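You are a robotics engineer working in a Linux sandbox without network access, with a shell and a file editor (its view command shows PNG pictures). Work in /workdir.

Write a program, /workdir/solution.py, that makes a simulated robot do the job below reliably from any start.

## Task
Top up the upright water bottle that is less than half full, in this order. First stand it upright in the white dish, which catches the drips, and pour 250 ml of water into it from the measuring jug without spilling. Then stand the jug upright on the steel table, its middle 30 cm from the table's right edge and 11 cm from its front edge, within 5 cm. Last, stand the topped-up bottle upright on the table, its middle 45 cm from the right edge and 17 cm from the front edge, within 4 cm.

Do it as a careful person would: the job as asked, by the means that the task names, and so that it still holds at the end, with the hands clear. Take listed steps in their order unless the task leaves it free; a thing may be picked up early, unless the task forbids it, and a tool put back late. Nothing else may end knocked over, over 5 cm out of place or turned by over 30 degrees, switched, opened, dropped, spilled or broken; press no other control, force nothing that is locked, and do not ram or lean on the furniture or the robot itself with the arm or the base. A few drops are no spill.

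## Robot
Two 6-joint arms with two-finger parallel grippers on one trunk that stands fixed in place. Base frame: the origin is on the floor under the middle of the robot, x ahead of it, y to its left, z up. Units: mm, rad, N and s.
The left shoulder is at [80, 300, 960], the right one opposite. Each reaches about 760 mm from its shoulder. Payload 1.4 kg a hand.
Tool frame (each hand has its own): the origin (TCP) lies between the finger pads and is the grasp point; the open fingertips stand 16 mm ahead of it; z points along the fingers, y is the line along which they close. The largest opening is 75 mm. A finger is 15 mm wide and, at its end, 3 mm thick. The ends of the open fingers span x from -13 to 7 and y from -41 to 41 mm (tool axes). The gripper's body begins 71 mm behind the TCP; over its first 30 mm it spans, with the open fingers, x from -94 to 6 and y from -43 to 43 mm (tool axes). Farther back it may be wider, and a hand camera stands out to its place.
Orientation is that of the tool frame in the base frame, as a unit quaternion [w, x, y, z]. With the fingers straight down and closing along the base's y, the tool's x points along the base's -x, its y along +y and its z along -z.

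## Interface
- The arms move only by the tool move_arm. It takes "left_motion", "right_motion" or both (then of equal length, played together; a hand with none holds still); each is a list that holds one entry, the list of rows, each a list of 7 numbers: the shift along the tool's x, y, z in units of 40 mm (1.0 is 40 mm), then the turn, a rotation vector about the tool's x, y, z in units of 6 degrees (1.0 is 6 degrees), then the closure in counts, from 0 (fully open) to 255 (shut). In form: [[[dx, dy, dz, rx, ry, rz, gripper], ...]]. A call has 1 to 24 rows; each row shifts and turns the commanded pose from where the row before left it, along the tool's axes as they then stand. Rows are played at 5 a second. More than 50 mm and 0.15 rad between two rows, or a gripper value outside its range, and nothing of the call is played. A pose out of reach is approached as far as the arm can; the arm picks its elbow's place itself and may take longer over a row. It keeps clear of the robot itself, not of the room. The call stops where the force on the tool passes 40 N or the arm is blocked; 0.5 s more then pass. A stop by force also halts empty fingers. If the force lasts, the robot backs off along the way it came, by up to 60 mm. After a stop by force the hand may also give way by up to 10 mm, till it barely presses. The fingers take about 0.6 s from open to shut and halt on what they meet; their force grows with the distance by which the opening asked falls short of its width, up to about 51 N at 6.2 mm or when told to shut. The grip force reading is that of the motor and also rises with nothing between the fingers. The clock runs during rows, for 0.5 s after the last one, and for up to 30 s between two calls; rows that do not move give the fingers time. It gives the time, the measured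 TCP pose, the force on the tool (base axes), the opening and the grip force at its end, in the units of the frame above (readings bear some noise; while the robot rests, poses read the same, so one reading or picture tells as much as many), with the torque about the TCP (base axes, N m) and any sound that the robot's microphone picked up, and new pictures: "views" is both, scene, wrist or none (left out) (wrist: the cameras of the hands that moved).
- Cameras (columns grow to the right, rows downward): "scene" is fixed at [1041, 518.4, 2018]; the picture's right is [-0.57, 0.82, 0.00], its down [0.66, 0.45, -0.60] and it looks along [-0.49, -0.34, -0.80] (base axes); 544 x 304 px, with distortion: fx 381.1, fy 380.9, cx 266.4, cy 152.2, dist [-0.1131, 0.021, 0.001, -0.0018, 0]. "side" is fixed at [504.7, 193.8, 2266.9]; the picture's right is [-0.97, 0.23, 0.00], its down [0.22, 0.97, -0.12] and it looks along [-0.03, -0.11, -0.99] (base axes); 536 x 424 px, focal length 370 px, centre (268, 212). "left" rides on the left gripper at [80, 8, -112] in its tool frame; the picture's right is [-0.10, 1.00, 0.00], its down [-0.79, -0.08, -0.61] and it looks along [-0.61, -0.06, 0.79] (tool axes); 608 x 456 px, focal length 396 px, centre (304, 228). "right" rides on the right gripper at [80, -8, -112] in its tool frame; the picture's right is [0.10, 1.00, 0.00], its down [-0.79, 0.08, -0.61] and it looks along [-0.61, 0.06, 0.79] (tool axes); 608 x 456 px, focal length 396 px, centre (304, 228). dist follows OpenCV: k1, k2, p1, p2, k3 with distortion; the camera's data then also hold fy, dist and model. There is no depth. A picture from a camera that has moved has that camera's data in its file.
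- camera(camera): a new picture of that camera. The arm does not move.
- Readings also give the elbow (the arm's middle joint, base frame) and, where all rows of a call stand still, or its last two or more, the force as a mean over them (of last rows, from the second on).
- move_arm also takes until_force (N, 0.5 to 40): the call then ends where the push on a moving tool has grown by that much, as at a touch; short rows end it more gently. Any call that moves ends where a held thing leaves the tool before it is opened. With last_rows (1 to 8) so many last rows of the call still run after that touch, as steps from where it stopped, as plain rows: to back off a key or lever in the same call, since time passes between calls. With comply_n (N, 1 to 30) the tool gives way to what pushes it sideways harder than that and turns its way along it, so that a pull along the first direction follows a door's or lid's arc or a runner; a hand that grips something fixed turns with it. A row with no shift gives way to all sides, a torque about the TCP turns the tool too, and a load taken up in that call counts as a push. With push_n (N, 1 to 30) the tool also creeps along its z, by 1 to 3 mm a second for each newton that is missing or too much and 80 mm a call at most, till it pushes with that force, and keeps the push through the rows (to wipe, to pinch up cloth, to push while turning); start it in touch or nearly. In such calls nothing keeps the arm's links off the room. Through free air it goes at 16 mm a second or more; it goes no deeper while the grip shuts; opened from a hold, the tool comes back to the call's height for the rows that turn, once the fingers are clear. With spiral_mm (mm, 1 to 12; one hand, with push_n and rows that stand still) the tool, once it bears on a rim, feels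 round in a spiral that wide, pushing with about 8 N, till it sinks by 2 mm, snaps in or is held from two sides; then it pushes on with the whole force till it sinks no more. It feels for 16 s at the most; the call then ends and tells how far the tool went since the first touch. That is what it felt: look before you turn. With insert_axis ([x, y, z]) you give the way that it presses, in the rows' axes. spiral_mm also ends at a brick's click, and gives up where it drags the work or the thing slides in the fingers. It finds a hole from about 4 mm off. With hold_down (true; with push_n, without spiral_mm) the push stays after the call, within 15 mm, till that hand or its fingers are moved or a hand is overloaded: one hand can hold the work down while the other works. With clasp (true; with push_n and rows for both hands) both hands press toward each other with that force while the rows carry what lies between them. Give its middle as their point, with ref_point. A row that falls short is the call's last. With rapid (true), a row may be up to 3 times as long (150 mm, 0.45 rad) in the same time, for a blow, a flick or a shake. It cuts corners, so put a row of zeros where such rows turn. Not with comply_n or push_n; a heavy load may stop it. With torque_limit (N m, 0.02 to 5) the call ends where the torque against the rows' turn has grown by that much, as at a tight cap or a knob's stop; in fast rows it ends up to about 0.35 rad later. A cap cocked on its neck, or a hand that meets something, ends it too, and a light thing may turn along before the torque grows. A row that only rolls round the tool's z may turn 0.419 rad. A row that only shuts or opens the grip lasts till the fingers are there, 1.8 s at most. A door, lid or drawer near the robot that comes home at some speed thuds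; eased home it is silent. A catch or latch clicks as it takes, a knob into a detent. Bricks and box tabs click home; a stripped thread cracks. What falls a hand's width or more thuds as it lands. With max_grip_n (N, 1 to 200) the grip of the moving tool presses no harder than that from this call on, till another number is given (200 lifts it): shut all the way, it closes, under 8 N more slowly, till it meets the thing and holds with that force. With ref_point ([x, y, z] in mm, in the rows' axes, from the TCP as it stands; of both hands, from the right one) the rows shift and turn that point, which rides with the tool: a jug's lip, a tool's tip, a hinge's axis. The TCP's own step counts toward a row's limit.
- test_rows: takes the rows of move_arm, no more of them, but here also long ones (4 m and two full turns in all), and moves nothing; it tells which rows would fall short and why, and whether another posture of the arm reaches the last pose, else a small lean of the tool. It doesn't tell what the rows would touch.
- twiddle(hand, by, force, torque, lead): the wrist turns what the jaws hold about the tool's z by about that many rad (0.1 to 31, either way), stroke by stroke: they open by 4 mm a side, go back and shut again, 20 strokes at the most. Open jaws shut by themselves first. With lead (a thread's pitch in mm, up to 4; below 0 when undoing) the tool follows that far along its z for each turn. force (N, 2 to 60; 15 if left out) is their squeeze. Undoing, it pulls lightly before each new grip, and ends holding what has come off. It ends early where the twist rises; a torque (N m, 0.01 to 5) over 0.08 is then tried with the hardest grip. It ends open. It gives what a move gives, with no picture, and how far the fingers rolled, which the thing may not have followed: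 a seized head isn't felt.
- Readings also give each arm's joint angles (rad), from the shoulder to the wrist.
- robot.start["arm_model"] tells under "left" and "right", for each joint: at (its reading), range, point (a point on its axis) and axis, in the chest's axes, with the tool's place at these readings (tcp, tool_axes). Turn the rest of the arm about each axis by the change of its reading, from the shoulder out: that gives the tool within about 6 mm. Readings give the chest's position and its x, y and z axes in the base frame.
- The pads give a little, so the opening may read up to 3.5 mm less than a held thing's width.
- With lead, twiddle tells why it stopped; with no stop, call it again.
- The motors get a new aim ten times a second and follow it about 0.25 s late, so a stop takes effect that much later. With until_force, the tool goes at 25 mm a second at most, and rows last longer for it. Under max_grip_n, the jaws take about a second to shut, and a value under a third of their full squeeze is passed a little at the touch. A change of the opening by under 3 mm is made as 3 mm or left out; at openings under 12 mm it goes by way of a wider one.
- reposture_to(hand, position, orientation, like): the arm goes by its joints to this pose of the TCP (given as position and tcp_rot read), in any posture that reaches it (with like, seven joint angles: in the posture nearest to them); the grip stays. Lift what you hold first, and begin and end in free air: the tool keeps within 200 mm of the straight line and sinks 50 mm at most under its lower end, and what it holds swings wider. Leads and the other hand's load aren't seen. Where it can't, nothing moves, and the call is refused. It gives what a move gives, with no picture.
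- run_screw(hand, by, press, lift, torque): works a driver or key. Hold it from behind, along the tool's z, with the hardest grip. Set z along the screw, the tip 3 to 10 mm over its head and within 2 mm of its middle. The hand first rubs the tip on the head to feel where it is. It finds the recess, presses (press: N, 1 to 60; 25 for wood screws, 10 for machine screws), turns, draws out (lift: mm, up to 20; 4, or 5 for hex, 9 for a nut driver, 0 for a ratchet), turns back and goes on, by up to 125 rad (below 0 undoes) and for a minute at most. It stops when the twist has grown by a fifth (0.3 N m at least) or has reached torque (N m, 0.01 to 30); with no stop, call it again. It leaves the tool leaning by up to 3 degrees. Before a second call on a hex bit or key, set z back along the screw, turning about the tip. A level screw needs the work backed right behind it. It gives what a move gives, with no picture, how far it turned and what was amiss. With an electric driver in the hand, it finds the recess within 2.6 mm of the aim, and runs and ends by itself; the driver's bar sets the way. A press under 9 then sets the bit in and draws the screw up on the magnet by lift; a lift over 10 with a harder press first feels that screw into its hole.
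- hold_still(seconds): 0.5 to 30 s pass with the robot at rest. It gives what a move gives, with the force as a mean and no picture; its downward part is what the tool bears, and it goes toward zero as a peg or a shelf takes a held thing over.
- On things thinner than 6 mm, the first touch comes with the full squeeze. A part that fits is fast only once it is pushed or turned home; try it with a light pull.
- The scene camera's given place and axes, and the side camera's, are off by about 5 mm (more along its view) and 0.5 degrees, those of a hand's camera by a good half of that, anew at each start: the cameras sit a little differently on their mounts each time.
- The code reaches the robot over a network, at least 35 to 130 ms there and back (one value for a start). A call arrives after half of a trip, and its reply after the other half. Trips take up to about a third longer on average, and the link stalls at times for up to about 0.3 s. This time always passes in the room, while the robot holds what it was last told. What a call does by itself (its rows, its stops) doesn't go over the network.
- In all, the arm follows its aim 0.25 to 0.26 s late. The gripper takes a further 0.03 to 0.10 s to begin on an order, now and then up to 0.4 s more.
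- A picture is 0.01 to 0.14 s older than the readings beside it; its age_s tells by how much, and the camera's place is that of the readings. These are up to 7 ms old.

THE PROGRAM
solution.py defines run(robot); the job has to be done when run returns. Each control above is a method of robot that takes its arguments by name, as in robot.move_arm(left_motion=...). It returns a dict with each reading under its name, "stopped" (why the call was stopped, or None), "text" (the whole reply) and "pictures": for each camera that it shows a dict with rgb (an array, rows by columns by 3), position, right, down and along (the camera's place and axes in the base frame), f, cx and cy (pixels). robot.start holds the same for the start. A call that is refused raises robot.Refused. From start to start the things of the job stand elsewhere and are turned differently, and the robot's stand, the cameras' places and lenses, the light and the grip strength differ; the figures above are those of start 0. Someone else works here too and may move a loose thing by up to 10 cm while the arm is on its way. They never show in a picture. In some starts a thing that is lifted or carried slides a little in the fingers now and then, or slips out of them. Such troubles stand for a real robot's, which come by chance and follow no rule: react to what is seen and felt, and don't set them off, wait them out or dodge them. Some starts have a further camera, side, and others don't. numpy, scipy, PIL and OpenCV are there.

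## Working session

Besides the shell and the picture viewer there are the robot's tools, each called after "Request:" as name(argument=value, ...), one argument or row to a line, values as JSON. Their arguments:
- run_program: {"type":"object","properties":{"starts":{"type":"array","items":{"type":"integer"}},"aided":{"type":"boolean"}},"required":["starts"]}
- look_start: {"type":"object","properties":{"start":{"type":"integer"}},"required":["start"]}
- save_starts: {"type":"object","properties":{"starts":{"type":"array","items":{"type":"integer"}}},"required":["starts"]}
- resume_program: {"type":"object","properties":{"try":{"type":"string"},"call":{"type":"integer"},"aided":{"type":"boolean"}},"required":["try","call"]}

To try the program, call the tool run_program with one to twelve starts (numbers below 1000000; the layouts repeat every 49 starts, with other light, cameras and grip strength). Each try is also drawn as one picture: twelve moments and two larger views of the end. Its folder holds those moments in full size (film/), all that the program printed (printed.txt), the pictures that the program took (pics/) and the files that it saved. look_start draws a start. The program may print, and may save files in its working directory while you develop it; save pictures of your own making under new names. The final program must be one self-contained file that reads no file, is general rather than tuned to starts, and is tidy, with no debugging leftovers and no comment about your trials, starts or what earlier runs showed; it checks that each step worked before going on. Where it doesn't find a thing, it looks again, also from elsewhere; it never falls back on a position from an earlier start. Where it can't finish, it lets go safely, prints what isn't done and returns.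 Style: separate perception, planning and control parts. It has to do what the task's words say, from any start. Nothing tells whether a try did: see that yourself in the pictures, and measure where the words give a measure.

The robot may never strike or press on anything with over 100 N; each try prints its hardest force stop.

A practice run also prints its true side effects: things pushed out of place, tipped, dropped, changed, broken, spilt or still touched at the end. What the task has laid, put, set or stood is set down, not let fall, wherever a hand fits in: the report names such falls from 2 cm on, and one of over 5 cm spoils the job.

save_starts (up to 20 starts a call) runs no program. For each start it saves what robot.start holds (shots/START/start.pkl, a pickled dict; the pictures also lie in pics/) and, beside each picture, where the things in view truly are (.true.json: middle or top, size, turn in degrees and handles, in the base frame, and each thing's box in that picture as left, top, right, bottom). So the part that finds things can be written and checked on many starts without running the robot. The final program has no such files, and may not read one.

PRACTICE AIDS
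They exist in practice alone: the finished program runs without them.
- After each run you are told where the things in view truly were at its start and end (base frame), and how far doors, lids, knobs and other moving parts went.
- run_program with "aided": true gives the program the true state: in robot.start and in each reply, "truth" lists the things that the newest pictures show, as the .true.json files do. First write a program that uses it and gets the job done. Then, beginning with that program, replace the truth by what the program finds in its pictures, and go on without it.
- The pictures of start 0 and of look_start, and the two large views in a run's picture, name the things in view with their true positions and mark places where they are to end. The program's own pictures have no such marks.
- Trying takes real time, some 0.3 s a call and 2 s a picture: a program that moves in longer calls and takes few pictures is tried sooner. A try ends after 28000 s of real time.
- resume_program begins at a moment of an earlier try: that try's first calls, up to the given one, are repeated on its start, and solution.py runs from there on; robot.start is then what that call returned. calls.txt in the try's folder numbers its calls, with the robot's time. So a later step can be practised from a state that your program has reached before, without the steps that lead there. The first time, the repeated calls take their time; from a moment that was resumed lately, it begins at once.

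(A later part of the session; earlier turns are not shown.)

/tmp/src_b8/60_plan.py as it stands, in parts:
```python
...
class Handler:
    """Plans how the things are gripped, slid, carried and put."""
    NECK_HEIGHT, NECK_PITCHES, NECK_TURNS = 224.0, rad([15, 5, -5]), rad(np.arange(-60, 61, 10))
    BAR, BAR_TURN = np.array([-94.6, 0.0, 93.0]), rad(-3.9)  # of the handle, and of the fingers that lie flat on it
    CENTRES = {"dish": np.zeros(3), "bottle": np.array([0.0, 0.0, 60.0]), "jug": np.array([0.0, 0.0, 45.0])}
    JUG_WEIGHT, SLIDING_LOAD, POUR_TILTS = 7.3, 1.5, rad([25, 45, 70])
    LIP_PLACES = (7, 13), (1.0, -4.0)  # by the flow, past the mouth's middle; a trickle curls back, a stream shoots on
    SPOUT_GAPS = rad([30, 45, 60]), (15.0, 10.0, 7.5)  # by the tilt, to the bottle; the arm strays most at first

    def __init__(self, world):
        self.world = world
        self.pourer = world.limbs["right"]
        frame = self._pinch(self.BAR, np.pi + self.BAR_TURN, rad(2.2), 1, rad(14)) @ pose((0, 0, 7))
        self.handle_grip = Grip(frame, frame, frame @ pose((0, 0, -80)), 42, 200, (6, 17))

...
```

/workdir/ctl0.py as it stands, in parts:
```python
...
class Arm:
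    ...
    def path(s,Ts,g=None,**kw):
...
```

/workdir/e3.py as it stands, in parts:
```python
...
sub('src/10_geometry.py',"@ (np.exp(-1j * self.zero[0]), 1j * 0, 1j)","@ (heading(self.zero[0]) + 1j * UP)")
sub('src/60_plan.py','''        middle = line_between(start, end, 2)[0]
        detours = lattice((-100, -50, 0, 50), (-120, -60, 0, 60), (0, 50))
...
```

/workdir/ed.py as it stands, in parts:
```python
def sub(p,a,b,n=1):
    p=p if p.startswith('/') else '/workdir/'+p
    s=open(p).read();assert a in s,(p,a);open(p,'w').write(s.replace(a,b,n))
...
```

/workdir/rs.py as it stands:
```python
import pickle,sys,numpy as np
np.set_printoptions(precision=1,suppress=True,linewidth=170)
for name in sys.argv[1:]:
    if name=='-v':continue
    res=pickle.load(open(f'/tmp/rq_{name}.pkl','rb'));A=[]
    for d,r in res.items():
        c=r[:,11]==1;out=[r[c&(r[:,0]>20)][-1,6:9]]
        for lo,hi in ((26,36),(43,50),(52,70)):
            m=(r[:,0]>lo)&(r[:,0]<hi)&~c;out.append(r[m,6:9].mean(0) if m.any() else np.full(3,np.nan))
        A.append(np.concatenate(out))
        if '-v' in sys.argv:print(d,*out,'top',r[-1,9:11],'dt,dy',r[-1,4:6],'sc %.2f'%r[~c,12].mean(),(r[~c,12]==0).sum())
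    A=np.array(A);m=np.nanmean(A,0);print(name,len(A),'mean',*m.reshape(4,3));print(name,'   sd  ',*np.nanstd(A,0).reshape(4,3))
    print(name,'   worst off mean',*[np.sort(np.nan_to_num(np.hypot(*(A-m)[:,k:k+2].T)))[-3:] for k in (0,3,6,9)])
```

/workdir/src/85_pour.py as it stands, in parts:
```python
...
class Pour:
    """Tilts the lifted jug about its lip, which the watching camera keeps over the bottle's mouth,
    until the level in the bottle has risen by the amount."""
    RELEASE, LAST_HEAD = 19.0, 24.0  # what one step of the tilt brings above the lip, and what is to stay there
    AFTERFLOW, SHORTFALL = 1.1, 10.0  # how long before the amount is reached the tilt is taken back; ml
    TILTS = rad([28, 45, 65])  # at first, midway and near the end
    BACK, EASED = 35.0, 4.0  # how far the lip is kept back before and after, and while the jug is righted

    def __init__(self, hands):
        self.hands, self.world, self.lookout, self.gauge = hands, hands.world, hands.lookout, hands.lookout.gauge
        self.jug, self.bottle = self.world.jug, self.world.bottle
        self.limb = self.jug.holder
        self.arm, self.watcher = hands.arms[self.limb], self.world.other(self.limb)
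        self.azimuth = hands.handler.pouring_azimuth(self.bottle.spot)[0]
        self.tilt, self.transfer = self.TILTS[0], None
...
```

```bash
cd /workdir && python3 - <<'EOF'
import sys;sys.path.insert(0,'/workdir')
from ed import *
sub('src/60_plan.py',"LIP_PLACES = (7, 13), (1.0, -4.0)","LIP_PLACES = (4, 10), (1.5, -3.3)")
sub('src/85_pour.py',"BACK, EASED = 35.0, 4.0","BACK, EASED = 35.0, 3.0")
EOF
cat variants.py build.sh; awk 'length>120{print FILENAME": "FNR}' src/*.py; cat src/60_plan.py
```

```text
VARIANTS={}
Lookout.SURE["table"]=1
#!/bin/bash
# ./build.sh [extra dev files]  -> solution.py ; with no args the final file
cd /workdir
if [ $# -eq 0 ]; then cat src/*.py > solution.py; else cat wd.py src/*.py "$@" > solution.py; fi
python3 -m py_compile solution.py && wc -l solution.py
# ======================================================================================
# Planning: clearances, views, routes, grips and places
# ======================================================================================

LIFT = {"bottle": 62.0, "jug": 35.0}

Grip = namedtuple("Grip", "frame seat stand_off opening force widths")
Grip.__doc__ = """The tool's poses in the thing's frame (to shut at, once shut, and to come from), the
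opening to come with, the squeeze, and the range of openings that tell of a good hold."""


def unease(value, comfort):
    """0 where the value is comfortable, 1 where it is nil, and more below that."""
    return np.maximum(1 - value / comfort, 0) ** 2


def best_posture(cost, draws, width, size):
    """A search by random draws that close in on the best ones."""
    for spread in np.geomspace(width, width / 5, 7):
        best = draws[np.argsort(cost(draws))[:size // 12]]
        parents = np.repeat(best, 12, 0)
        strides = RANDOM.normal(size=(len(parents), 1)) * 0.3 * (RANDOM.permutation(parents) - parents)
        draws = np.r_[best, parents + strides + RANDOM.normal(size=parents.shape) * spread]
    return draws[np.argmin(cost(draws))]


class Room:
    """What one limb and its load have to keep clear of."""
    FURNITURE = np.array([  # boxes from the table's corner
        [(0, -600, -900), (900, 1400, 0)],  # the table
        [(-30, -600, 0), (900, -10, 60)], [(100, -600, 0), (900, 70, 900)],  # the pump and its post
        [(285, 480, 0), (900, 1400, 130)], [(340, 370, 0), (900, 1400, 130)],  # the heap of bottles
        [(395, 0, 0), (900, 1400, 280)]])
    UNSEEN = np.array([[(-70, -60, 0), (400, 950, 240)]])
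    TRUNK = np.array([[(-120, -370, 0), (130, 370, 1000)], [(-60, -60, 0), (60, 60, 2000)]])

    def __init__(self, world, limb, without=(), places=(), postures=None):
        """places are (thing, pose) pairs to come, postures those that the other limb will take.
        While a thing is missing, the hand keeps above all that may stand on the table."""
        self.limb, other = limb, world.other(limb)
        boxes = self.FURNITURE if all(thing.found for thing in world.loose) else np.r_[self.FURNITURE, self.UNSEEN]
        self.boxes = np.r_[boxes + world.table.spot, self.TRUNK]
        things = [(thing, thing.pose) for thing in world.loose
                  if thing.found and thing not in without and thing.holder is not limb]
        self.solids = [(thing.shape, inverse(frame)) for thing, frame in things + list(places)]
        postures = other.posture[None] if postures is None else postures
        balls = other.balls(postures)
        self.arm = Balls(balls.centres.reshape(-1, 3), np.tile(balls.radii, len(postures)))

    def distance(self, points, table=True):
        boxes = self.boxes if table else self.boxes[1:]
        each = points[..., None, :]
        gaps = [box_distance(np.maximum(boxes[:, 0] - each, each - boxes[:, 1])).min(-1)]
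        gaps += [shape.distance(apply(back, points)) for shape, back in self.solids]
        if len(self.arm.radii):
            gaps.append((pair_distances(points, self.arm.centres) - self.arm.radii).min(-1))
        return np.min(gaps, 0)

    def clearance(self, postures, opening=75.0, table=True):
        balls = self.limb.balls(postures, opening)
        return (self.distance(balls.centres, table) - balls.radii).min(-1)

    def load_clearance(self, thing, frames):
        return self.distance(apply(frames, thing.shape.skin), table=False).min(-1)

    def strain(self, tools, opening, weight=0.0, centre=np.zeros(3)):
        """0 for tool poses that are easily reached and free, 1 or more for those that can't be used.
        The grips are high enough to clear the table."""
        chain = self.limb.chain
        postures, misses = self.limb.solve(tools)
        margin = np.minimum(chain.margin(postures), chain.margin(postures + weight * chain.sag(postures, centre)))
        gaps = self.clearance(postures, opening, table=False)
        return np.minimum(misses / 2 + unease(margin, 0.2) + unease(gaps, 25), 10)


def pair_distances(points, others):
    return np.sqrt(np.maximum(norm(points)[..., None] ** 2 + norm(others) ** 2 - 2 * points @ others.T, 0))


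NOWHERE = np.zeros((0, 6))


def from_above(eyes):
    return 1.5 * unease(eyes[:, 2] - TABLE_HEIGHT, 380)


class Scout:
    """Plans where an empty hand goes to look, and by which route."""

    def __init__(self, world):
        self.world = world

    def view(self, room, sights, liking, shunned=()):
        """A posture from which the sets of points show large, unhidden and against the bare table.
        liking rates the camera's place; shunned are places that were of no use."""
        limb = room.limb

        def cost(postures):
            cameras = limb.camera(postures)
            eyes = origin(cameras)
            total = (3 * unease(room.clearance(postures), 70) + unease(limb.chain.margin(postures), 0.15)
                     + 0.1 * norm(postures - limb.posture))
            total += sum(self._sight_cost(room, cameras, points) for points in sights) / len(sights)
            total += sum(2 * unease(norm(eyes - eye), 200) for eye in shunned)
            return total + liking(eyes)

        best = best_posture(cost, self._aimed_postures(limb, np.concatenate(sights).mean(0)), 0.06, 360)
        return limb.posture if cost(limb.posture[None])[0] < cost(best[None])[0] + 0.15 else best

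    @staticmethod
    def _aimed_postures(limb, target):
        """Random postures that have the target in the clear part of the picture."""
        azimuths, dips, rolls, distances, offsets = RANDOM.uniform(
            (-1.6, 0.1, -2.1, 260, 0.1), (1.6, 1.4, 2.1, 560, 0.45), (2500, 5)).T
        sights = tool_pose(target, bearing(target - limb.shoulder) + azimuths, dips)
        cameras = (sights @ standing(np.outer(-distances, UP), rolls + np.pi / 2)
                   @ pose(axes=rotation(np.outer(offsets, (-1, 0, 0)))))
        postures, misses = limb.chain.solve(cameras @ inverse(limb.mount))
        return np.r_[[limb.posture], postures[(misses < 30) & (limb.chain.margin(postures) > -0.15)]]

    def _sight_cost(self, room, cameras, points):
        points = points[::max(len(points) // 20, 1)]
        eyes = origin(cameras)[:, None]
        inside = room.limb.lens.depth_in_view(apply(inverse(cameras), points))
        hidden = np.clip(1 - inside / 25, 0, 1) + np.maximum(-inside, 0) / 500
        blocked = np.clip(1 - room.arm.sight_gaps(eyes, points[::5]).min(-1) / 20, 0, 1)
        screened = sum(np.clip(1 - screen.sight_gaps(eyes, points).min(-1) / 15, 0, 1).mean(1)
                       for screen in self._screens(points.mean(0)))
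        rays = points - eyes
        behind = points + rays * ((points[:, 2] - TABLE_HEIGHT) / np.maximum(-rays[..., 2], 1))[..., None]
        x, y, _ = np.moveaxis(behind - self.world.table.spot, -1, 0)
        cluttered = np.clip(np.maximum.reduce([(x - 280) / 150, -y / 300, -x / 600, (y - 1300) / 300]), 0, 1)
        distance = norm(rays.mean(1))
        return (4 * hidden.mean(1) + 2 * blocked.mean(1) + 3 * screened + 0.8 * cluttered.mean(1)
                + distance / 400 + 4 * unease(distance, 260))

    def _screens(self, target):
        """The standing things that may hide a target."""
        return [Balls(apply(thing.pose, thing.shape.axis[::2]), thing.shape.radius_at(thing.shape.axis[::2, 2]))
                for thing in (self.world.bottle, self.world.jug)
                if thing.found and not thing.holder and apart(thing.spot, target) > 60]

    def route(self, room, start, goal, opening):
        """Postures that lead to the goal, straight or by one or two stops, or None."""
        def corners(stops):
            rows = np.c_[np.tile(start, (len(stops), 1)), stops, np.tile(goal, (len(stops), 1))]
            return rows.reshape(len(stops), -1, 6)

        def clearances(stops, count):
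            ways, shares = corners(stops)[:, :, None], np.linspace(0, 1, count)[:, None]
            return room.clearance(ways[:, :-1] + np.diff(ways, axis=1) * shares, opening).reshape(len(stops), -1)

        def cost(stops):
            ways = corners(stops)
            return (norm(np.diff(ways, axis=1)).sum(1) + 3 * (unease(clearances(stops, 9), 40) ** 2).sum(1)
                    + 10 * unease(room.limb.chain.margin(ways[:, 1:-1]), 0.1).sum(1))

        gaps = clearances(np.zeros((1, 0)), 50)[0]
        ends = min(gaps[0], gaps[-1])
        if gaps.min() > min(30, ends - 3):
            return goal[None]
        for count in (1, 2, 2):
            shares = RANDOM.uniform(size=(300, count, 1))
            scatter = RANDOM.normal(size=(300, count, 6)) * RANDOM.uniform(0.1, 0.6, (300, 1, 1))
            draws = (start + (goal - start) * np.sort(shares, 1) + scatter).reshape(300, -1)
            stops = best_posture(cost, draws, 0.15, 72)
            if clearances(stops[None], 25).min() > min(15, ends - 5):
                return corners(stops[None])[0, 1:]
        return None


class Handler:
    """Plans how the things are gripped, slid, carried and put."""
    NECK_HEIGHT, NECK_PITCHES, NECK_TURNS = 224.0, rad([15, 5, -5]), rad(np.arange(-60, 61, 10))
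    BAR, BAR_TURN = np.array([-94.6, 0.0, 93.0]), rad(-3.9)  # of the handle, and of the fingers that lie flat on it
    CENTRES = {"dish": np.zeros(3), "bottle": np.array([0.0, 0.0, 60.0]), "jug": np.array([0.0, 0.0, 45.0])}
    JUG_WEIGHT, SLIDING_LOAD, POUR_TILTS = 7.3, 1.5, rad([25, 45, 70])
    LIP_PLACES = (4, 10), (1.5, -3.3)  # by the flow, past the mouth's middle; a trickle curls back, a stream shoots on
< truncated lines 216-222 >
...(0, 0, -80)), 42, 200, (6, 17))

    def room(self, limb, *without):
        return Room(self.world, limb, without, postures=NOWHERE)

    def _held_strain(self, room, thing, frames, grips, weight):
        return room.strain(frames @ grips, 25, weight, apply(inverse(grips), self.CENTRES[thing.name]))

    @staticmethod
    def _pinch(point, outward, slant, side, pitch):
        """A tool that closes across a slanted wall, coming along it from one side."""
        lean = pose(axes=rotation((0, slant, 0)))
        return standing(point, outward) @ lean @ tool_pose((0, 0, 0), side * np.pi / 2, pitch)

    def _rim_pinches(self, shape, angles, sides, pitches):
        radius, height = shape.RIM
        points = heading(angles) * radius + np.outer(height - 5 * np.tan(pitches), UP)
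        return self._pinch(points, angles, shape.SLANT, sides, pitches) @ pose((0, 0, 4))

    # ----- the dish

    def dish_stroke(self, spot):
        """The limb, the pinch of the rim and the end pose that best slide the dish to a spot. A far rim
        is pinched askew; the dish swings into line then, and is turned back on its way."""
        dish, options = self.world.dish, []
        angles, sides, pitches, skews = combinations(
            rad(np.arange(0, 360, 15)), (-1, 1), rad([39, 48, 58]), rad([0, 14, 28]))
        seats = self._rim_pinches(DISH, angles, sides, pitches)
        grips = pose(origin(seats), rotation(np.outer(sides * skews, UP)) @ seats[:, :3, :3])
        stand_offs = shifted(grips @ pose((0, 0, -25)), UP * 30)
        swung, end = dish.pose @ grips @ inverse(seats), pose(spot)
        tools = [dish.pose @ stand_offs, dish.pose @ grips, line_between(swung, end, 2)[:, 0] @ seats,
                 end @ seats, end @ seats @ inverse(grips) @ stand_offs]
        for limb in self.world.limbs.values():
            room = self.room(limb, dish)
            strains = np.max([room.strain(each, 42) for each in tools], 0)
            costs = strains + 0.8 * skews + 0.1 * (pitches < rad(45)) + unease(room.load_clearance(dish, swung), 12)
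            best = np.argmin(costs)
            options.append((costs[best], strains[best], limb, best))
        _, strain, limb, best = min(options, key=lambda option: option[0])
        if strain > 2:
            raise Setback("the dish is out of reach")
        return limb, Grip(grips[best], seats[best], stand_offs[best], 42, 20, (1, 14)), end

    # ----- the bottle

    def neck_grip(self, spot, weight):
        """The limb and the grip that best take the bottle to this spot."""
        bottle, options = self.world.bottle, []
        for limb in self.world.limbs.values():
            room = self.room(limb, bottle)
            for pitch in self.NECK_PITCHES:
                tools = self._neck_tools(limb, bottle.spot, pitch)
                costs = self._neck_costs(room, bottle.spot, tools, weight)
                later = self._neck_costs(room, spot, self._neck_tools(limb, spot, pitch), weight)
                options.append((costs.min() + later.min() + 0.3 * (self.NECK_PITCHES[0] - pitch), limb,
                                inverse(bottle.pose) @ tools[np.argmin(costs)]))
        cost, limb, frame = min(options, key=lambda option: option[0])
        if cost > 8:
            raise Setback("the bottle or its place is out of reach")
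        return limb, Grip(frame, frame, frame @ pose((0, 0, -80)), 75, 25, (18, 36))

    def _neck_tools(self, limb, spot, pitch):
        return tool_pose(spot + UP * self.NECK_HEIGHT, bearing(spot - limb.shoulder) + self.NECK_TURNS, pitch)

    def _neck_costs(self, room, spot, tools, weight):
        centres = apply(inverse(tools), spot + self.CENTRES["bottle"])
        azimuths = wrap(bearing(tools[:, :3, 2]) - bearing(spot - room.limb.shoulder))
        return (room.strain(tools, 75, weight, centres) + room.strain(tools @ pose((0, 0, -80)), 75)
                + 0.3 * room.strain(shifted(tools, UP * LIFT["bottle"]), 25, weight, centres) + 0.2 * azimuths ** 2)

    def bottle_pose(self, spot):
        """The held bottle's upright pose at a spot, turned to suit the limb."""
        bottle = self.world.bottle
        limb, grip = bottle.holder, inverse(bottle.frame)
        frames = standing(spot, bearing(spot - limb.shoulder) + self.NECK_TURNS - bearing(grip[:3, 2]))
        return frames[np.argmin(self._neck_costs(self.room(limb, bottle), spot, frames @ grip, limb.weight))]

    # ----- the jug

    def handle_strain(self, frames, doubt=rad(4)):
        """How hard it is to lift the jug by its handle at these poses, if it may be turned by so much more."""
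        room, grip, jug = self.room(self.pourer, self.world.jug), self.handle_grip, self.world.jug
        frames = frames[..., None, :, :] @ standing((0, 0, 0), np.array([-doubt, doubt]))
        return np.max([
            room.strain(frames @ grip.stand_off, grip.opening), room.strain(frames @ grip.frame, grip.opening),
            self._held_strain(room, jug, shifted(frames, UP * LIFT["jug"]), grip.frame, self.JUG_WEIGHT)], (0, -1))

    def jug_stroke(self):
        """A pinch of the rim, and the path on which it slides the jug so that the handle can be taken."""
        jug = self.world.jug
        room = self.room(self.pourer, jug)
        angles, sides, pitches = combinations(rad(np.r_[-135:-30:15, 45:150:15]), (-1, 1), rad([15, 25, 40, 55]))
        grips = self._rim_pinches(JUG, angles, sides, pitches)
        strains = np.maximum(room.strain(jug.pose @ grips, 42), room.strain(jug.pose @ shifted(grips, UP * 55), 42))
        strains += 0.4 * (pitches < rad(20))
        usable = np.argsort(strains)[:np.clip((strains < 0.7).sum(), 1, 36)]
        grips, strains = grips[usable], strains[usable]

        paths, costs = self._jug_paths(room)
        totals = costs[:, None] + strains + 3 * self._held_strain(room, jug, paths[:, -1:], grips, self.SLIDING_LOAD)
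        best = np.unravel_index(np.argsort(totals, None)[:80], totals.shape)
        paths, grips = paths[best[0]], grips[best[1]]
        tools = paths @ grips[:, None]
        strains = np.maximum(room.strain(tools, 10).max(1), room.strain(shifted(tools[:, -1], UP * 55), 42))
        pick = np.argmin(totals[best] + 3 * strains)
        if strains[pick] > 1 or norm(step_between(jug.pose, paths[pick, -1])) < 0.1:
            raise Setback("the jug can't be turned to the hand")
        return Grip(grips[pick], grips[pick], shifted(grips[pick], UP * 55), 42, 200, (1, 14)), paths[pick]

    def _jug_paths(self, room):
        """Ways to slide and turn the standing jug, and how ill each brings its handle to the hand."""
        jug = self.world.jug
        toward = unit((self.pourer.shoulder - jug.spot) * (1, 1, 0))
        shifts = np.r_[np.outer((0, 40, 80), toward), [(0, -50, 0), (0, 50, 0), (50, 0, 0)]]
        picks, turns = combinations(np.arange(len(shifts)), rad(np.arange(-150, 151, 15)))
        shares = np.array([0.25, 0.5, 0.75, 1])
        paths = standing(jug.spot + shifts[picks, None] * shares[:, None], yaw_of(jug.pose) + np.outer(turns, shares))
        ends = paths[:, -1]
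        left, tight = self.handle_strain(ends), self.handle_strain(ends, doubt=rad(20))
        askew = np.abs(wrap(yaw_of(ends) - bearing(origin(ends) - self.pourer.shoulder) - np.pi / 2))
        edge = origin(ends)[:, 0] - self.world.table.spot[0]
        return paths, (2 * np.minimum(left, 1) + 0.7 * np.minimum(tight, 1) + askew * np.where(left > 0.5, 1, 0.15)
                       + norm(shifts[picks]) / 200 + 0.05 * np.abs(turns)
                       + 2 * unease(room.load_clearance(jug, paths).min(1), 15)
                       + 2 * unease(edge - min(40, edge[0] - 25), 25))

    def jug_pose(self):
        """The pose at the jug's goal that suits the arm and leaves room for the bottle."""
        world, jug = self.world, self.world.jug
        goal = world.table.spot + JUG_GOAL
        xs, ys, turns = combinations((-25, 0, 25), (-30, -15, 0, 15), rad(np.arange(45, 150, 15)))
        frames = standing(goal + np.c_[xs, ys, 0 * xs], bearing(goal - self.pourer.shoulder) + turns)
        frames = frames @ pose(-JUG.MIDDLE)
        room = Room(world, self.pourer, [jug], [(world.bottle, pose(world.table.spot + BOTTLE_GOAL))], NOWHERE)
        costs = (self.handle_strain(frames) + unease(room.load_clearance(jug, frames), 45) + np.hypot(xs, ys) / 60
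                 + 0.1 * np.abs(turns - np.pi / 2))
        return frames[np.argmin(costs)]

    @classmethod
    def pouring_pose(cls, mouth, azimuth, tilt, flow=0.0, back=0.0):
        """The jug with its lip over the mouth, as low as is safely clear of the bottle, or so far back and up."""
        turn, ahead = rotation((0, tilt, 0)), np.interp(flow, *cls.LIP_PLACES)
        wall = (resampled(JUG.FRONT, 2)[0] - JUG.LIP) @ turn.T + (ahead, 0, 0)
        radii, heights = BOTTLE.samples.T
        squares = np.interp(tilt, *cls.SPOUT_GAPS) ** 2 - np.maximum(np.abs(wall[:, :1]) - radii, 0) ** 2
        rise = (heights - BOTTLE.MOUTH[2] - wall[:, 2:] + np.sqrt(np.abs(squares)))[squares > 0].max()
        lip = mouth + (ahead - back) * heading(azimuth) + (rise + 0.6 * back) * UP
        return standing(lip, azimuth) @ pose(axes=turn) @ pose(-JUG.LIP)

    def pouring_azimuth(self, spot):
        """The direction in which the spout best points at a bottle on this spot, and the strain of that."""
        turns = rad(np.arange(45, 101, 11))
        azimuths, room = bearing(spot - self.pourer.shoulder) + turns, self.room(self.pourer, *self.world.loose)
        strains = np.max([
            self._held_strain(room, self.world.jug, self.pouring_pose(spot + BOTTLE.MOUTH, azimuths, tilt),
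                              self.handle_grip.frame, self.JUG_WEIGHT - 2.5 * tilt) for tilt in self.POUR_TILTS], 0)
        best = np.argmin(strains + 0.1 * np.abs(turns - rad(78)))
        return azimuths[best], strains[best]

    # ----- what is carried

    def carry_route(self, thing, start, end):
        """Poses that take a held thing from start to end, by a detour where that is easier."""
        limb = thing.holder
        room, grip = Room(self.world, limb), inverse(thing.frame)
        if apart(origin(start), origin(end)) < 40:
            return end[None]
        middle = line_between(start, end, 2)[0]
        detours = lattice((-100, -50, 0, 50), (-120, -60, 0, 60), (0, 50))
        vias = shifted(middle, detours)
        paths = np.concatenate([line_between(start, vias, 5), line_between(vias, end, 5)], 1)
        gaps = room.load_clearance(thing, paths)
        strains = self._held_strain(room, thing, paths, grip, limb.weight)
        best = np.argmin((unease(gaps, 20) + strains).sum(1) + norm(detours) / 100)
        if gaps[best].min() < min(0, gaps[best, 0], gaps[best, -1]) - 3:
            raise Setback(f"there is no free way for the {thing.name}")
        return paths[best]


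class Layout:
    """Plans where the dish stands for pouring and at the end, and where the bottle has room beside it.
    The dish is moved only where that is needed, and ends within its leeway."""
    TOUCHING = 93.0  # between the middles of the dish and the bottle
    BOTHER = 0.3  # the cost of moving the dish, which grows each time

    def __init__(self, world, handler):
        self.world, self.handler = world, handler
        self.drawn, self.moves = np.zeros(3), 0  # how far the robot itself has moved the dish, and how often

    def dish_spot(self, pouring, bottle_stays):
        """Where the dish should stand next, or None if it is best left where it is."""
        world, dish = self.world, self.world.dish
        spots = dish.spot + disc(160, 4)
        if bottle_stays:
            costs = self._home_costs(spots) + self._gap_costs(spots, world.bottle.spot[None])[:, 0]
        else:
            costs = self._end_costs(spots, world.table.spot + BOTTLE_GOAL + disc(BOTTLE_LEEWAY, 4)).min(1)
        if pouring:
            costs += self._pouring_costs(spots)
        room = self.handler.room(self.handler.pourer, dish)
        gaps = np.min([room.distance(dish.spot + share * (spots - dish.spot) + UP * 35, table=False)
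                       for share in (0.35, 0.7, 1)], 0) - 61
        costs[1:] += (self.BOTHER * 1.5 ** self.moves + apart(spots, dish.spot) / 1000 + unease(gaps, 12)
                      + self._standing_costs(spots, world.limbs.values(), 700)
                      + unease(apart(spots, world.table.spot + JUG_GOAL) - 90, 70))[1:]
        best = np.argmin(costs)
        return spots[best] * (1, 1, 0) + UP * TABLE_HEIGHT if best else None

    def bottle_spot(self):
        """The bottle's best spot at its goal; a free one nearby for as long as the dish is in the way."""
        world, bottle = self.world, self.world.bottle
        spots = world.table.spot + BOTTLE_GOAL + disc(130, 3)
        room = self.handler.room(self.handler.pourer, bottle, world.dish)
        limbs = [bottle.holder] if bottle.holder else world.limbs.values()
        costs = (self._end_costs(world.dish.spot[None], spots)[0] + self._standing_costs(spots, limbs, 730)
                 + 2 * unease(room.distance(spots + UP * 100, table=False) - 32, 25))
        return spots[np.argmin(costs)]

    def _standing_costs(self, spots, limbs, reach):
        """For spots near the table's edge or near the end of the limbs' reach."""
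        distances = np.min([apart(spots, limb.shoulder) for limb in limbs], 0)
        return unease(reach - distances, 50) + 2 * unease(spots[:, 0] - self.world.table.spot[0] - 35, 25)

    def _pouring_costs(self, spots):
        shoulder, dish = self.handler.pourer.shoulder, self.world.dish.spot + DISH.FLOOR
        ways, toward = np.arange(160, -41, -10), unit((shoulder - dish) * (1, 1, 0))
        strains = [self.handler.pouring_azimuth(dish + way * toward)[1] for way in ways]
        return 2 * np.interp(apart(spots, shoulder) + 6, apart(dish, shoulder) - ways, strains)

    def _home_costs(self, dishes):
        off = apart(dishes, self.world.dish.spot - self.drawn)
        return np.minimum(2 * unease(DISH_LEEWAY - off, 16), 3 + off / 100) + off / 1000

    def _gap_costs(self, dishes, bottles):
        return 3 * unease(pair_distances(dishes[:, :2], bottles[:, :2]) - self.TOUCHING, 16)

    def _end_costs(self, dishes, bottles):
        """How ill the job ends if the bottle is put on each spot while the dish stands on each. The dish
        may be moved back after that."""
        ends = self.world.dish.spot - self.drawn + disc(DISH_LEEWAY, 4)
        back = 1.5 * self.BOTHER + (self._home_costs(ends)[:, None] + self._gap_costs(ends, bottles)).min(0)
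        off = apart(bottles, self.world.table.spot + BOTTLE_GOAL)
        goal_costs = np.where(off < BOTTLE_LEEWAY - 6, 2.5 * unease(BOTTLE_LEEWAY - off, 22), 6) + off / 200
        return goal_costs + self._gap_costs(dishes, bottles) + np.minimum(self._home_costs(dishes)[:, None], back)
```

```bash
cd /workdir && echo 'VARIANTS={}' > variants.py && export OMP_NUM_THREADS=1 OPENBLAS_NUM_THREADS=1; (timeout 400 python3 mock2.py 3 10 > /tmp/m1.txt 2>&1 &); timeout 400 python3 mock2.py 21 34 2>&1 | tail -12; sleep 10; tail -12 /tmp/m1.txt; ./build.sh devlog.py variants.py; cp -r src /tmp/src_b9
```

```text
Done: poured 247 ml.
21 OK   in 250 spill 0 jug 5/10 bottle 6 dish 0/0 t 198 cpu 27 calls 209 pics 64 (32s)
     stream off=4.0@118
Done: poured 256 ml.
34 OK   in 261 spill 0 jug 6/9 bottle 4 dish 0/0 t 195 cpu 34 calls 195 pics 61 (41s)
     stream off=4.9@113
Done: poured 251 ml.
3 OK   in 254 spill 0 jug 5/10 bottle 4 dish 22/9 t 286 cpu 39 calls 283 pics 85 (47s)
     stream off=3.6@196
2401 solution.py
```

Request:
run_program(
  starts=[255,230,301,316,312,323,325,309],
  aided=true,
)

```text
start 255: the program ran to its end; ended at 221 s after 225 calls; force stops 0; side effects: none; picture: runs/026_start255/film.png
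truly, at the start (base frame, mm): part-filled water bottle middle [554.0, 124.0, 1007.0], turned -1.0 degrees; dish top [479.0, 2.0, 894.0], turned 99.0 degrees; measuring jug middle [507.0, -207.0, 962.0], turned -52.0 degrees; filling table apron top [535.0, 120.0, 890.0], turned -90.0 degrees; white plastic dish middle [479.0, 2.0, 910.0], turned 99.0 degrees
truly, at the end (base frame, mm): part-filled water bottle middle [603.0, -75.0, 1007.0], turned -32.0 degrees; dish top [479.0, 2.0, 894.0], turned 99.0 degrees; measuring jug middle [535.0, -237.0, 962.0], turned -80.0 degrees; filling table apron top [535.0, 120.0, 890.0], turned -90.0 degrees; white plastic dish middle [479.0, 2.0, 910.0], turned 99.0 degrees; pump switch middle [584.0, -519.0, 1179.0], turned to -0.0 degrees (shut 0.0, open 90.0); plastic bottle middle [795.0, 75.0, 963.0], turned -107.0 degrees; plastic bottle middle [846.0, 11.0, 922.0], turned -109.0 degrees; plastic bottle middle [856.0, -44.0, 957.0], turned 100.0 degrees; plastic bottle middle [876.0, -167.0, 900.0], turned -105.0 degrees
truly, parts that move: pump switch turns from 0 (shut) to 90 (open) degrees: -0 at the start, -0 to -0 on the way, -0 at the end; right filling tap turns from 0 (shut) to 90 (open) degrees: 90 at the start, 90 to 90 on the way, 90 at the end
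Done: poured 251 ml.
clock 221 real 2367

start 230: the program ran to its end; ended at 237 s after 220 calls; force stops 0; side effects: none; picture: runs/026_start230/film.png
truly, at the start (base frame, mm): part-filled water bottle middle [628.0, 125.0, 1007.0], turned 0.0 degrees; dish top [537.0, 12.0, 894.0], turned -98.0 degrees; measuring jug middle [528.0, -221.0, 962.0], turned -43.0 degrees; filling table apron top [535.0, 120.0, 890.0], turned -90.0 degrees; white plastic dish middle [537.0, 12.0, 910.0], turned -98.0 degrees
truly, at the end (base frame, mm): part-filled water bottle middle [602.0, -77.0, 1007.0], turned -22.0 degrees; dish top [537.0, 12.0, 894.0], turned -98.0 degrees; measuring jug middle [537.0, -237.0, 962.0], turned -81.0 degrees; filling table apron top [535.0, 120.0, 890.0], turned -90.0 degrees; white plastic dish middle [537.0, 12.0, 910.0], turned -98.0 degrees; pump switch middle [584.0, -519.0, 1179.0], turned to -0.0 degrees (shut 0.0, open 90.0); plastic bottle middle [795.0, 75.0, 963.0], turned -107.0 degrees; plastic bottle middle [846.0, 11.0, 922.0], turned -109.0 degrees; plastic bottle middle [856.0, -44.0, 957.0], turned 100.0 degrees; plastic bottle middle [880.0, 215.0, 1032.0], turned -97.0 degrees; plastic bottle middle [930.0, 102.0, 1040.0], turned 64.0 degrees; plastic bottle middle [876.0, -167.0, 900.0], turned -105.0 degrees; plastic bottle middle [948.0, 84.0, 977.0], turned -117.0 degrees; plastic bottle middle [961.0, 40.0, 929.0], turned 77.0 degrees; plastic bottle middle [899.0, 175.0, 983.0], turned 79.0 degrees; plastic bottle middle [921.0, 248.0, 986.0], turned 78.0 degrees
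truly, parts that move: pump switch turns from 0 (shut) to 90 (open) degrees: -0 at the start, -0 to -0 on the way, -0 at the end; right filling tap turns from 0 (shut) to 90 (open) degrees: 90 at the start, 90 to 90 on the way, 90 at the end
Done: poured 248 ml.
clock 237 real 2488

start 301: the program ran to its end; ended at 265 s after 243 calls; force stops 0; side effects: none; picture: runs/026_start301/film.png
truly, at the start (base frame, mm): part-filled water bottle middle [599.0, 185.0, 1007.0], turned -118.0 degrees; dish top [565.0, 55.0, 894.0], turned 80.0 degrees; measuring jug middle [569.0, -140.0, 962.0], turned -115.0 degrees; filling table apron top [585.0, 170.0, 890.0], turned -90.0 degrees; white plastic dish middle [565.0, 55.0, 910.0], turned 80.0 degrees; sediment filter bowl middle [664.0, -577.0, 756.0], turned -90.0 degrees; pump switch middle [634.0, -469.0, 1179.0], turned to -0.0 degrees (shut 0.0, open 90.0)
truly, at the end (base frame, mm): part-filled water bottle middle [650.0, -24.0, 1007.0], turned -137.0 degrees; dish top [558.0, 41.0, 894.0], turned 75.0 degrees; measuring jug middle [585.0, -178.0, 962.0], turned -76.0 degrees; filling table apron top [585.0, 170.0, 890.0], turned -90.0 degrees; white plastic dish middle [558.0, 41.0, 910.0], turned 75.0 degrees; pump switch middle [634.0, -469.0, 1179.0], turned to -0.0 degrees (shut 0.0, open 90.0); plastic bottle middle [845.0, 125.0, 963.0], turned -107.0 degrees; plastic bottle middle [896.0, 61.0, 922.0], turned -109.0 degrees; plastic bottle middle [906.0, 6.0, 957.0], turned 100.0 degrees; water bottle middle [913.0, -392.0, 957.0], turned -8.0 degrees; bottle cap middle [896.0, -264.0, 847.0], turned -90.0 degrees; bottle cap middle [895.0, -228.0, 847.0], turned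 -90.0 degrees; plastic bottle middle [926.0, -117.0, 900.0], turned -105.0 degrees; plastic bottle middle [930.0, 265.0, 1032.0], turned -97.0 degrees; water bottle middle [916.0, -459.0, 1007.0], turned 145.0 degrees; bottle cap middle [896.0, -194.0, 847.0], turned -90.0 degrees
truly, parts that move: pump switch turns from 0 (shut) to 90 (open) degrees: -0 at the start, -0 to -0 on the way, -0 at the end; right filling tap turns from 0 (shut) to 90 (open) degrees: 90 at the start, 90 to 90 on the way, 90 at the end
Done: poured 254 ml.
clock 265 real 2593

start 316: the program ran to its end; ended at 247 s after 242 calls; force stops 0; side effects: none; picture: runs/026_start316/film.png
truly, at the start (base frame, mm): part-filled water bottle middle [648.0, 124.0, 1007.0], turned 73.0 degrees; dish top [526.0, 1.0, 894.0], turned -79.0 degrees; measuring jug middle [615.0, -282.0, 962.0], turned -9.0 degrees; filling table apron top [585.0, 120.0, 890.0], turned -90.0 degrees; white plastic dish middle [526.0, 1.0, 910.0], turned -79.0 degrees
truly, at the end (base frame, mm): part-filled water bottle middle [649.0, -74.0, 1007.0], turned 46.0 degrees; dish top [526.0, 1.0, 894.0], turned -79.0 degrees; measuring jug middle [584.0, -236.0, 962.0], turned -82.0 degrees; filling table apron top [585.0, 120.0, 890.0], turned -90.0 degrees; white plastic dish middle [526.0, 1.0, 910.0], turned -79.0 degrees; pump switch middle [634.0, -519.0, 1179.0], turned to -0.0 degrees (shut 0.0, open 90.0); plastic bottle middle [845.0, 75.0, 963.0], turned -107.0 degrees; plastic bottle middle [896.0, 11.0, 922.0], turned -109.0 degrees; water bottle middle [913.0, -442.0, 957.0], turned -8.0 degrees; bottle cap middle [896.0, -314.0, 847.0], turned -90.0 degrees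; bottle cap middle [895.0, -278.0, 847.0], turned -90.0 degrees; plastic bottle middle [906.0, -44.0, 957.0], turned 100.0 degrees
truly, parts that move: pump switch turns from 0 (shut) to 90 (open) degrees: -0 at the start, -0 to -0 on the way, -0 at the end; right filling tap turns from 0 (shut) to 90 (open) degrees: 90 at the start, 90 to 90 on the way, 90 at the end
Done: poured 249 ml.
clock 247 real 2526

start 312: the program ran to its end; ended at 256 s after 236 calls; force stops 0; side effects: none; picture: runs/026_start312/film.png
truly, at the start (base frame, mm): part-filled water bottle middle [647.0, 129.0, 1007.0], turned -149.0 degrees; dish top [552.0, -2.0, 894.0], turned 82.0 degrees; measuring jug middle [583.0, -204.0, 962.0], turned 171.0 degrees; filling table apron top [585.0, 120.0, 890.0], turned -90.0 degrees; white plastic dish middle [552.0, -2.0, 910.0], turned 82.0 degrees; sediment filter bowl middle [664.0, -627.0, 756.0], turned -90.0 degrees
truly, at the end (base frame, mm): part-filled water bottle middle [650.0, -71.0, 1007.0], turned -173.0 degrees; dish top [552.0, -2.0, 894.0], turned 83.0 degrees; measuring jug middle [585.0, -228.0, 962.0], turned -81.0 degrees; filling table apron top [585.0, 120.0, 890.0], turned -90.0 degrees; white plastic dish middle [552.0, -2.0, 910.0], turned 83.0 degrees; plastic bottle middle [845.0, 75.0, 963.0], turned -107.0 degrees; plastic bottle middle [896.0, 11.0, 922.0], turned -109.0 degrees; water bottle middle [913.0, -442.0, 957.0], turned -8.0 degrees; bottle cap middle [896.0, -314.0, 847.0], turned -90.0 degrees; bottle cap middle [895.0, -278.0, 847.0], turned -90.0 degrees; plastic bottle middle [906.0, -44.0, 957.0], turned 100.0 degrees; water bottle middle [916.0, -509.0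, 1007.0], turned 145.0 degrees; plastic bottle middle [930.0, 215.0, 1032.0], turned -97.0 degrees; bottle cap middle [896.0, -244.0, 847.0], turned -90.0 degrees
truly, parts that move: pump switch turns from 0 (shut) to 90 (open) degrees: -0 at the start, -0 to -0 on the way, -0 at the end; right filling tap turns from 0 (shut) to 90 (open) degrees: 90 at the start, 90 to 90 on the way, 90 at the end
Done: poured 254 ml.
clock 256 real 2587

start 323: the program ran to its end; ended at 284 s after 259 calls; force stops 0; side effects: spilled 27 ml or g; something was spilt; picture: runs/026_start323/film.png
truly, at the start (base frame, mm): part-filled water bottle middle [669.0, 160.0, 1007.0], turned 119.0 degrees; dish top [545.0, 60.0, 894.0], turned -90.0 degrees; measuring jug middle [597.0, -154.0, 962.0], turned -108.0 degrees; filling table apron top [585.0, 170.0, 890.0], turned -90.0 degrees; white plastic dish middle [545.0, 60.0, 910.0], turned -90.0 degrees; sediment filter bowl middle [664.0, -577.0, 756.0], turned -90.0 degrees; pump switch middle [634.0, -469.0, 1179.0], turned to -0.0 degrees (shut 0.0, open 90.0)
truly, at the end (base frame, mm): part-filled water bottle middle [654.0, -24.0, 1007.0], turned 98.0 degrees; dish top [545.0, 60.0, 894.0], turned -90.0 degrees; measuring jug middle [586.0, -183.0, 962.0], turned -76.0 degrees; filling table apron top [585.0, 170.0, 890.0], turned -90.0 degrees; white plastic dish middle [545.0, 60.0, 910.0], turned -90.0 degrees; pump switch middle [634.0, -469.0, 1179.0], turned to -0.0 degrees (shut 0.0, open 90.0); plastic bottle middle [845.0, 125.0, 961.0], turned -107.0 degrees; plastic bottle middle [896.0, 60.0, 922.0], turned -109.0 degrees; water bottle middle [913.0, -392.0, 957.0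], turned -8.0 degrees; bottle cap middle [896.0, -264.0, 847.0], turned -90.0 degrees; bottle cap middle [895.0, -228.0, 847.0], turned -90.0 degrees; water bottle middle [916.0, -459.0, 1007.0], turned 145.0 degrees; bottle cap middle [896.0, -194.0, 847.0], turned -90.0 degrees; plastic bottle middle [906.0, 6.0, 957.0], turned 99.0 degrees; sediment filter bowl middle [664.0, -577.0, 756.0], turned -90.0 degrees
truly, parts that move: pump switch turns from 0 (shut) to 90 (open) degrees: -0 at the start, -0 to -0 on the way, -0 at the end; right filling tap turns from 0 (shut) to 90 (open) degrees: 90 at the start, 90 to 90 on the way, 90 at the end
Setback: the load has slid in the right hand
Done: poured 255 ml.
clock 284 real 4611

start 325: the program ran to its end; ended at 256 s after 235 calls; force stops 0; side effects: none; picture: runs/026_start325/film.png
truly, at the start (base frame, mm): part-filled water bottle middle [627.0, 136.0, 1007.0], turned -101.0 degrees; dish top [564.0, 15.0, 894.0], turned 179.0 degrees; measuring jug middle [557.0, -290.0, 962.0], turned -21.0 degrees; filling table apron top [585.0, 120.0, 890.0], turned -90.0 degrees; white plastic dish middle [564.0, 15.0, 910.0], turned 179.0 degrees
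truly, at the end (base frame, mm): part-filled water bottle middle [650.0, -72.0, 1007.0], turned -124.0 degrees; dish top [564.0, 15.0, 894.0], turned 179.0 degrees; measuring jug middle [585.0, -236.0, 962.0], turned -81.0 degrees; filling table apron top [585.0, 120.0, 890.0], turned -90.0 degrees; white plastic dish middle [564.0, 15.0, 910.0], turned 179.0 degrees; pump switch middle [634.0, -519.0, 1179.0], turned to -0.0 degrees (shut 0.0, open 90.0); plastic bottle middle [845.0, 75.0, 963.0], turned -107.0 degrees; plastic bottle middle [896.0, 11.0, 922.0], turned -109.0 degrees; plastic bottle middle [906.0, -44.0, 957.0], turned 100.0 degrees; water bottle middle [913.0, -442.0, 957.0], turned -8.0 degrees; bottle cap middle [896.0, -314.0, 847.0], turned -90.0 degrees; plastic bottle middle [930.0, 215.0, 1032.0], turned -97.0 degrees; bottle cap middle [895.0, -278.0, 847.0], turned -90.0 degrees; water bottle middle [916.0, -509.0, 1007.0], turned 145.0 degrees; plastic bottle middle [926.0, -167.0, 900.0], turned -105.0 degrees; bottle cap middle [896.0, -244.0, 847.0], turned -90.0 degrees
truly, parts that move: pump switch turns from 0 (shut) to 90 (open) degrees: -0 at the start, -0 to -0 on the way, -0 at the end; right filling tap turns from 0 (shut) to 90 (open) degrees: 90 at the start, 90 to 90 on the way, 90 at the end
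Done: poured 251 ml.
clock 255 real 2607

start 309: the program ran to its end; ended at 243 s after 235 calls; force stops 0; side effects: none; picture: runs/026_start309/film.png
truly, at the start (base frame, mm): part-filled water bottle middle [681.0, 138.0, 1007.0], turned 5.0 degrees; dish top [575.0, 7.0, 894.0], turned -3.0 degrees; measuring jug middle [678.0, -235.0, 962.0], turned -18.0 degrees; filling table apron top [635.0, 120.0, 890.0], turned -90.0 degrees; white plastic dish middle [575.0, 7.0, 910.0], turned -3.0 degrees
truly, at the end (base frame, mm): part-filled water bottle middle [698.0, -74.0, 1007.0], turned -18.0 degrees; dish top [575.0, 7.0, 894.0], turned -3.0 degrees; measuring jug middle [633.0, -234.0, 962.0], turned -83.0 degrees; filling table apron top [635.0, 120.0, 890.0], turned -90.0 degrees; white plastic dish middle [575.0, 7.0, 910.0], turned -3.0 degrees; pump switch middle [684.0, -519.0, 1179.0], turned to -0.0 degrees (shut 0.0, open 90.0); plastic bottle middle [895.0, 75.0, 963.0], turned -107.0 degrees; plastic bottle middle [946.0, 11.0, 922.0], turned -109.0 degrees
truly, parts that move: pump switch turns from 0 (shut) to 90 (open) degrees: -0 at the start, -0 to -0 on the way, -0 at the end
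Done: poured 251 ml.
clock 243 real 2536
```

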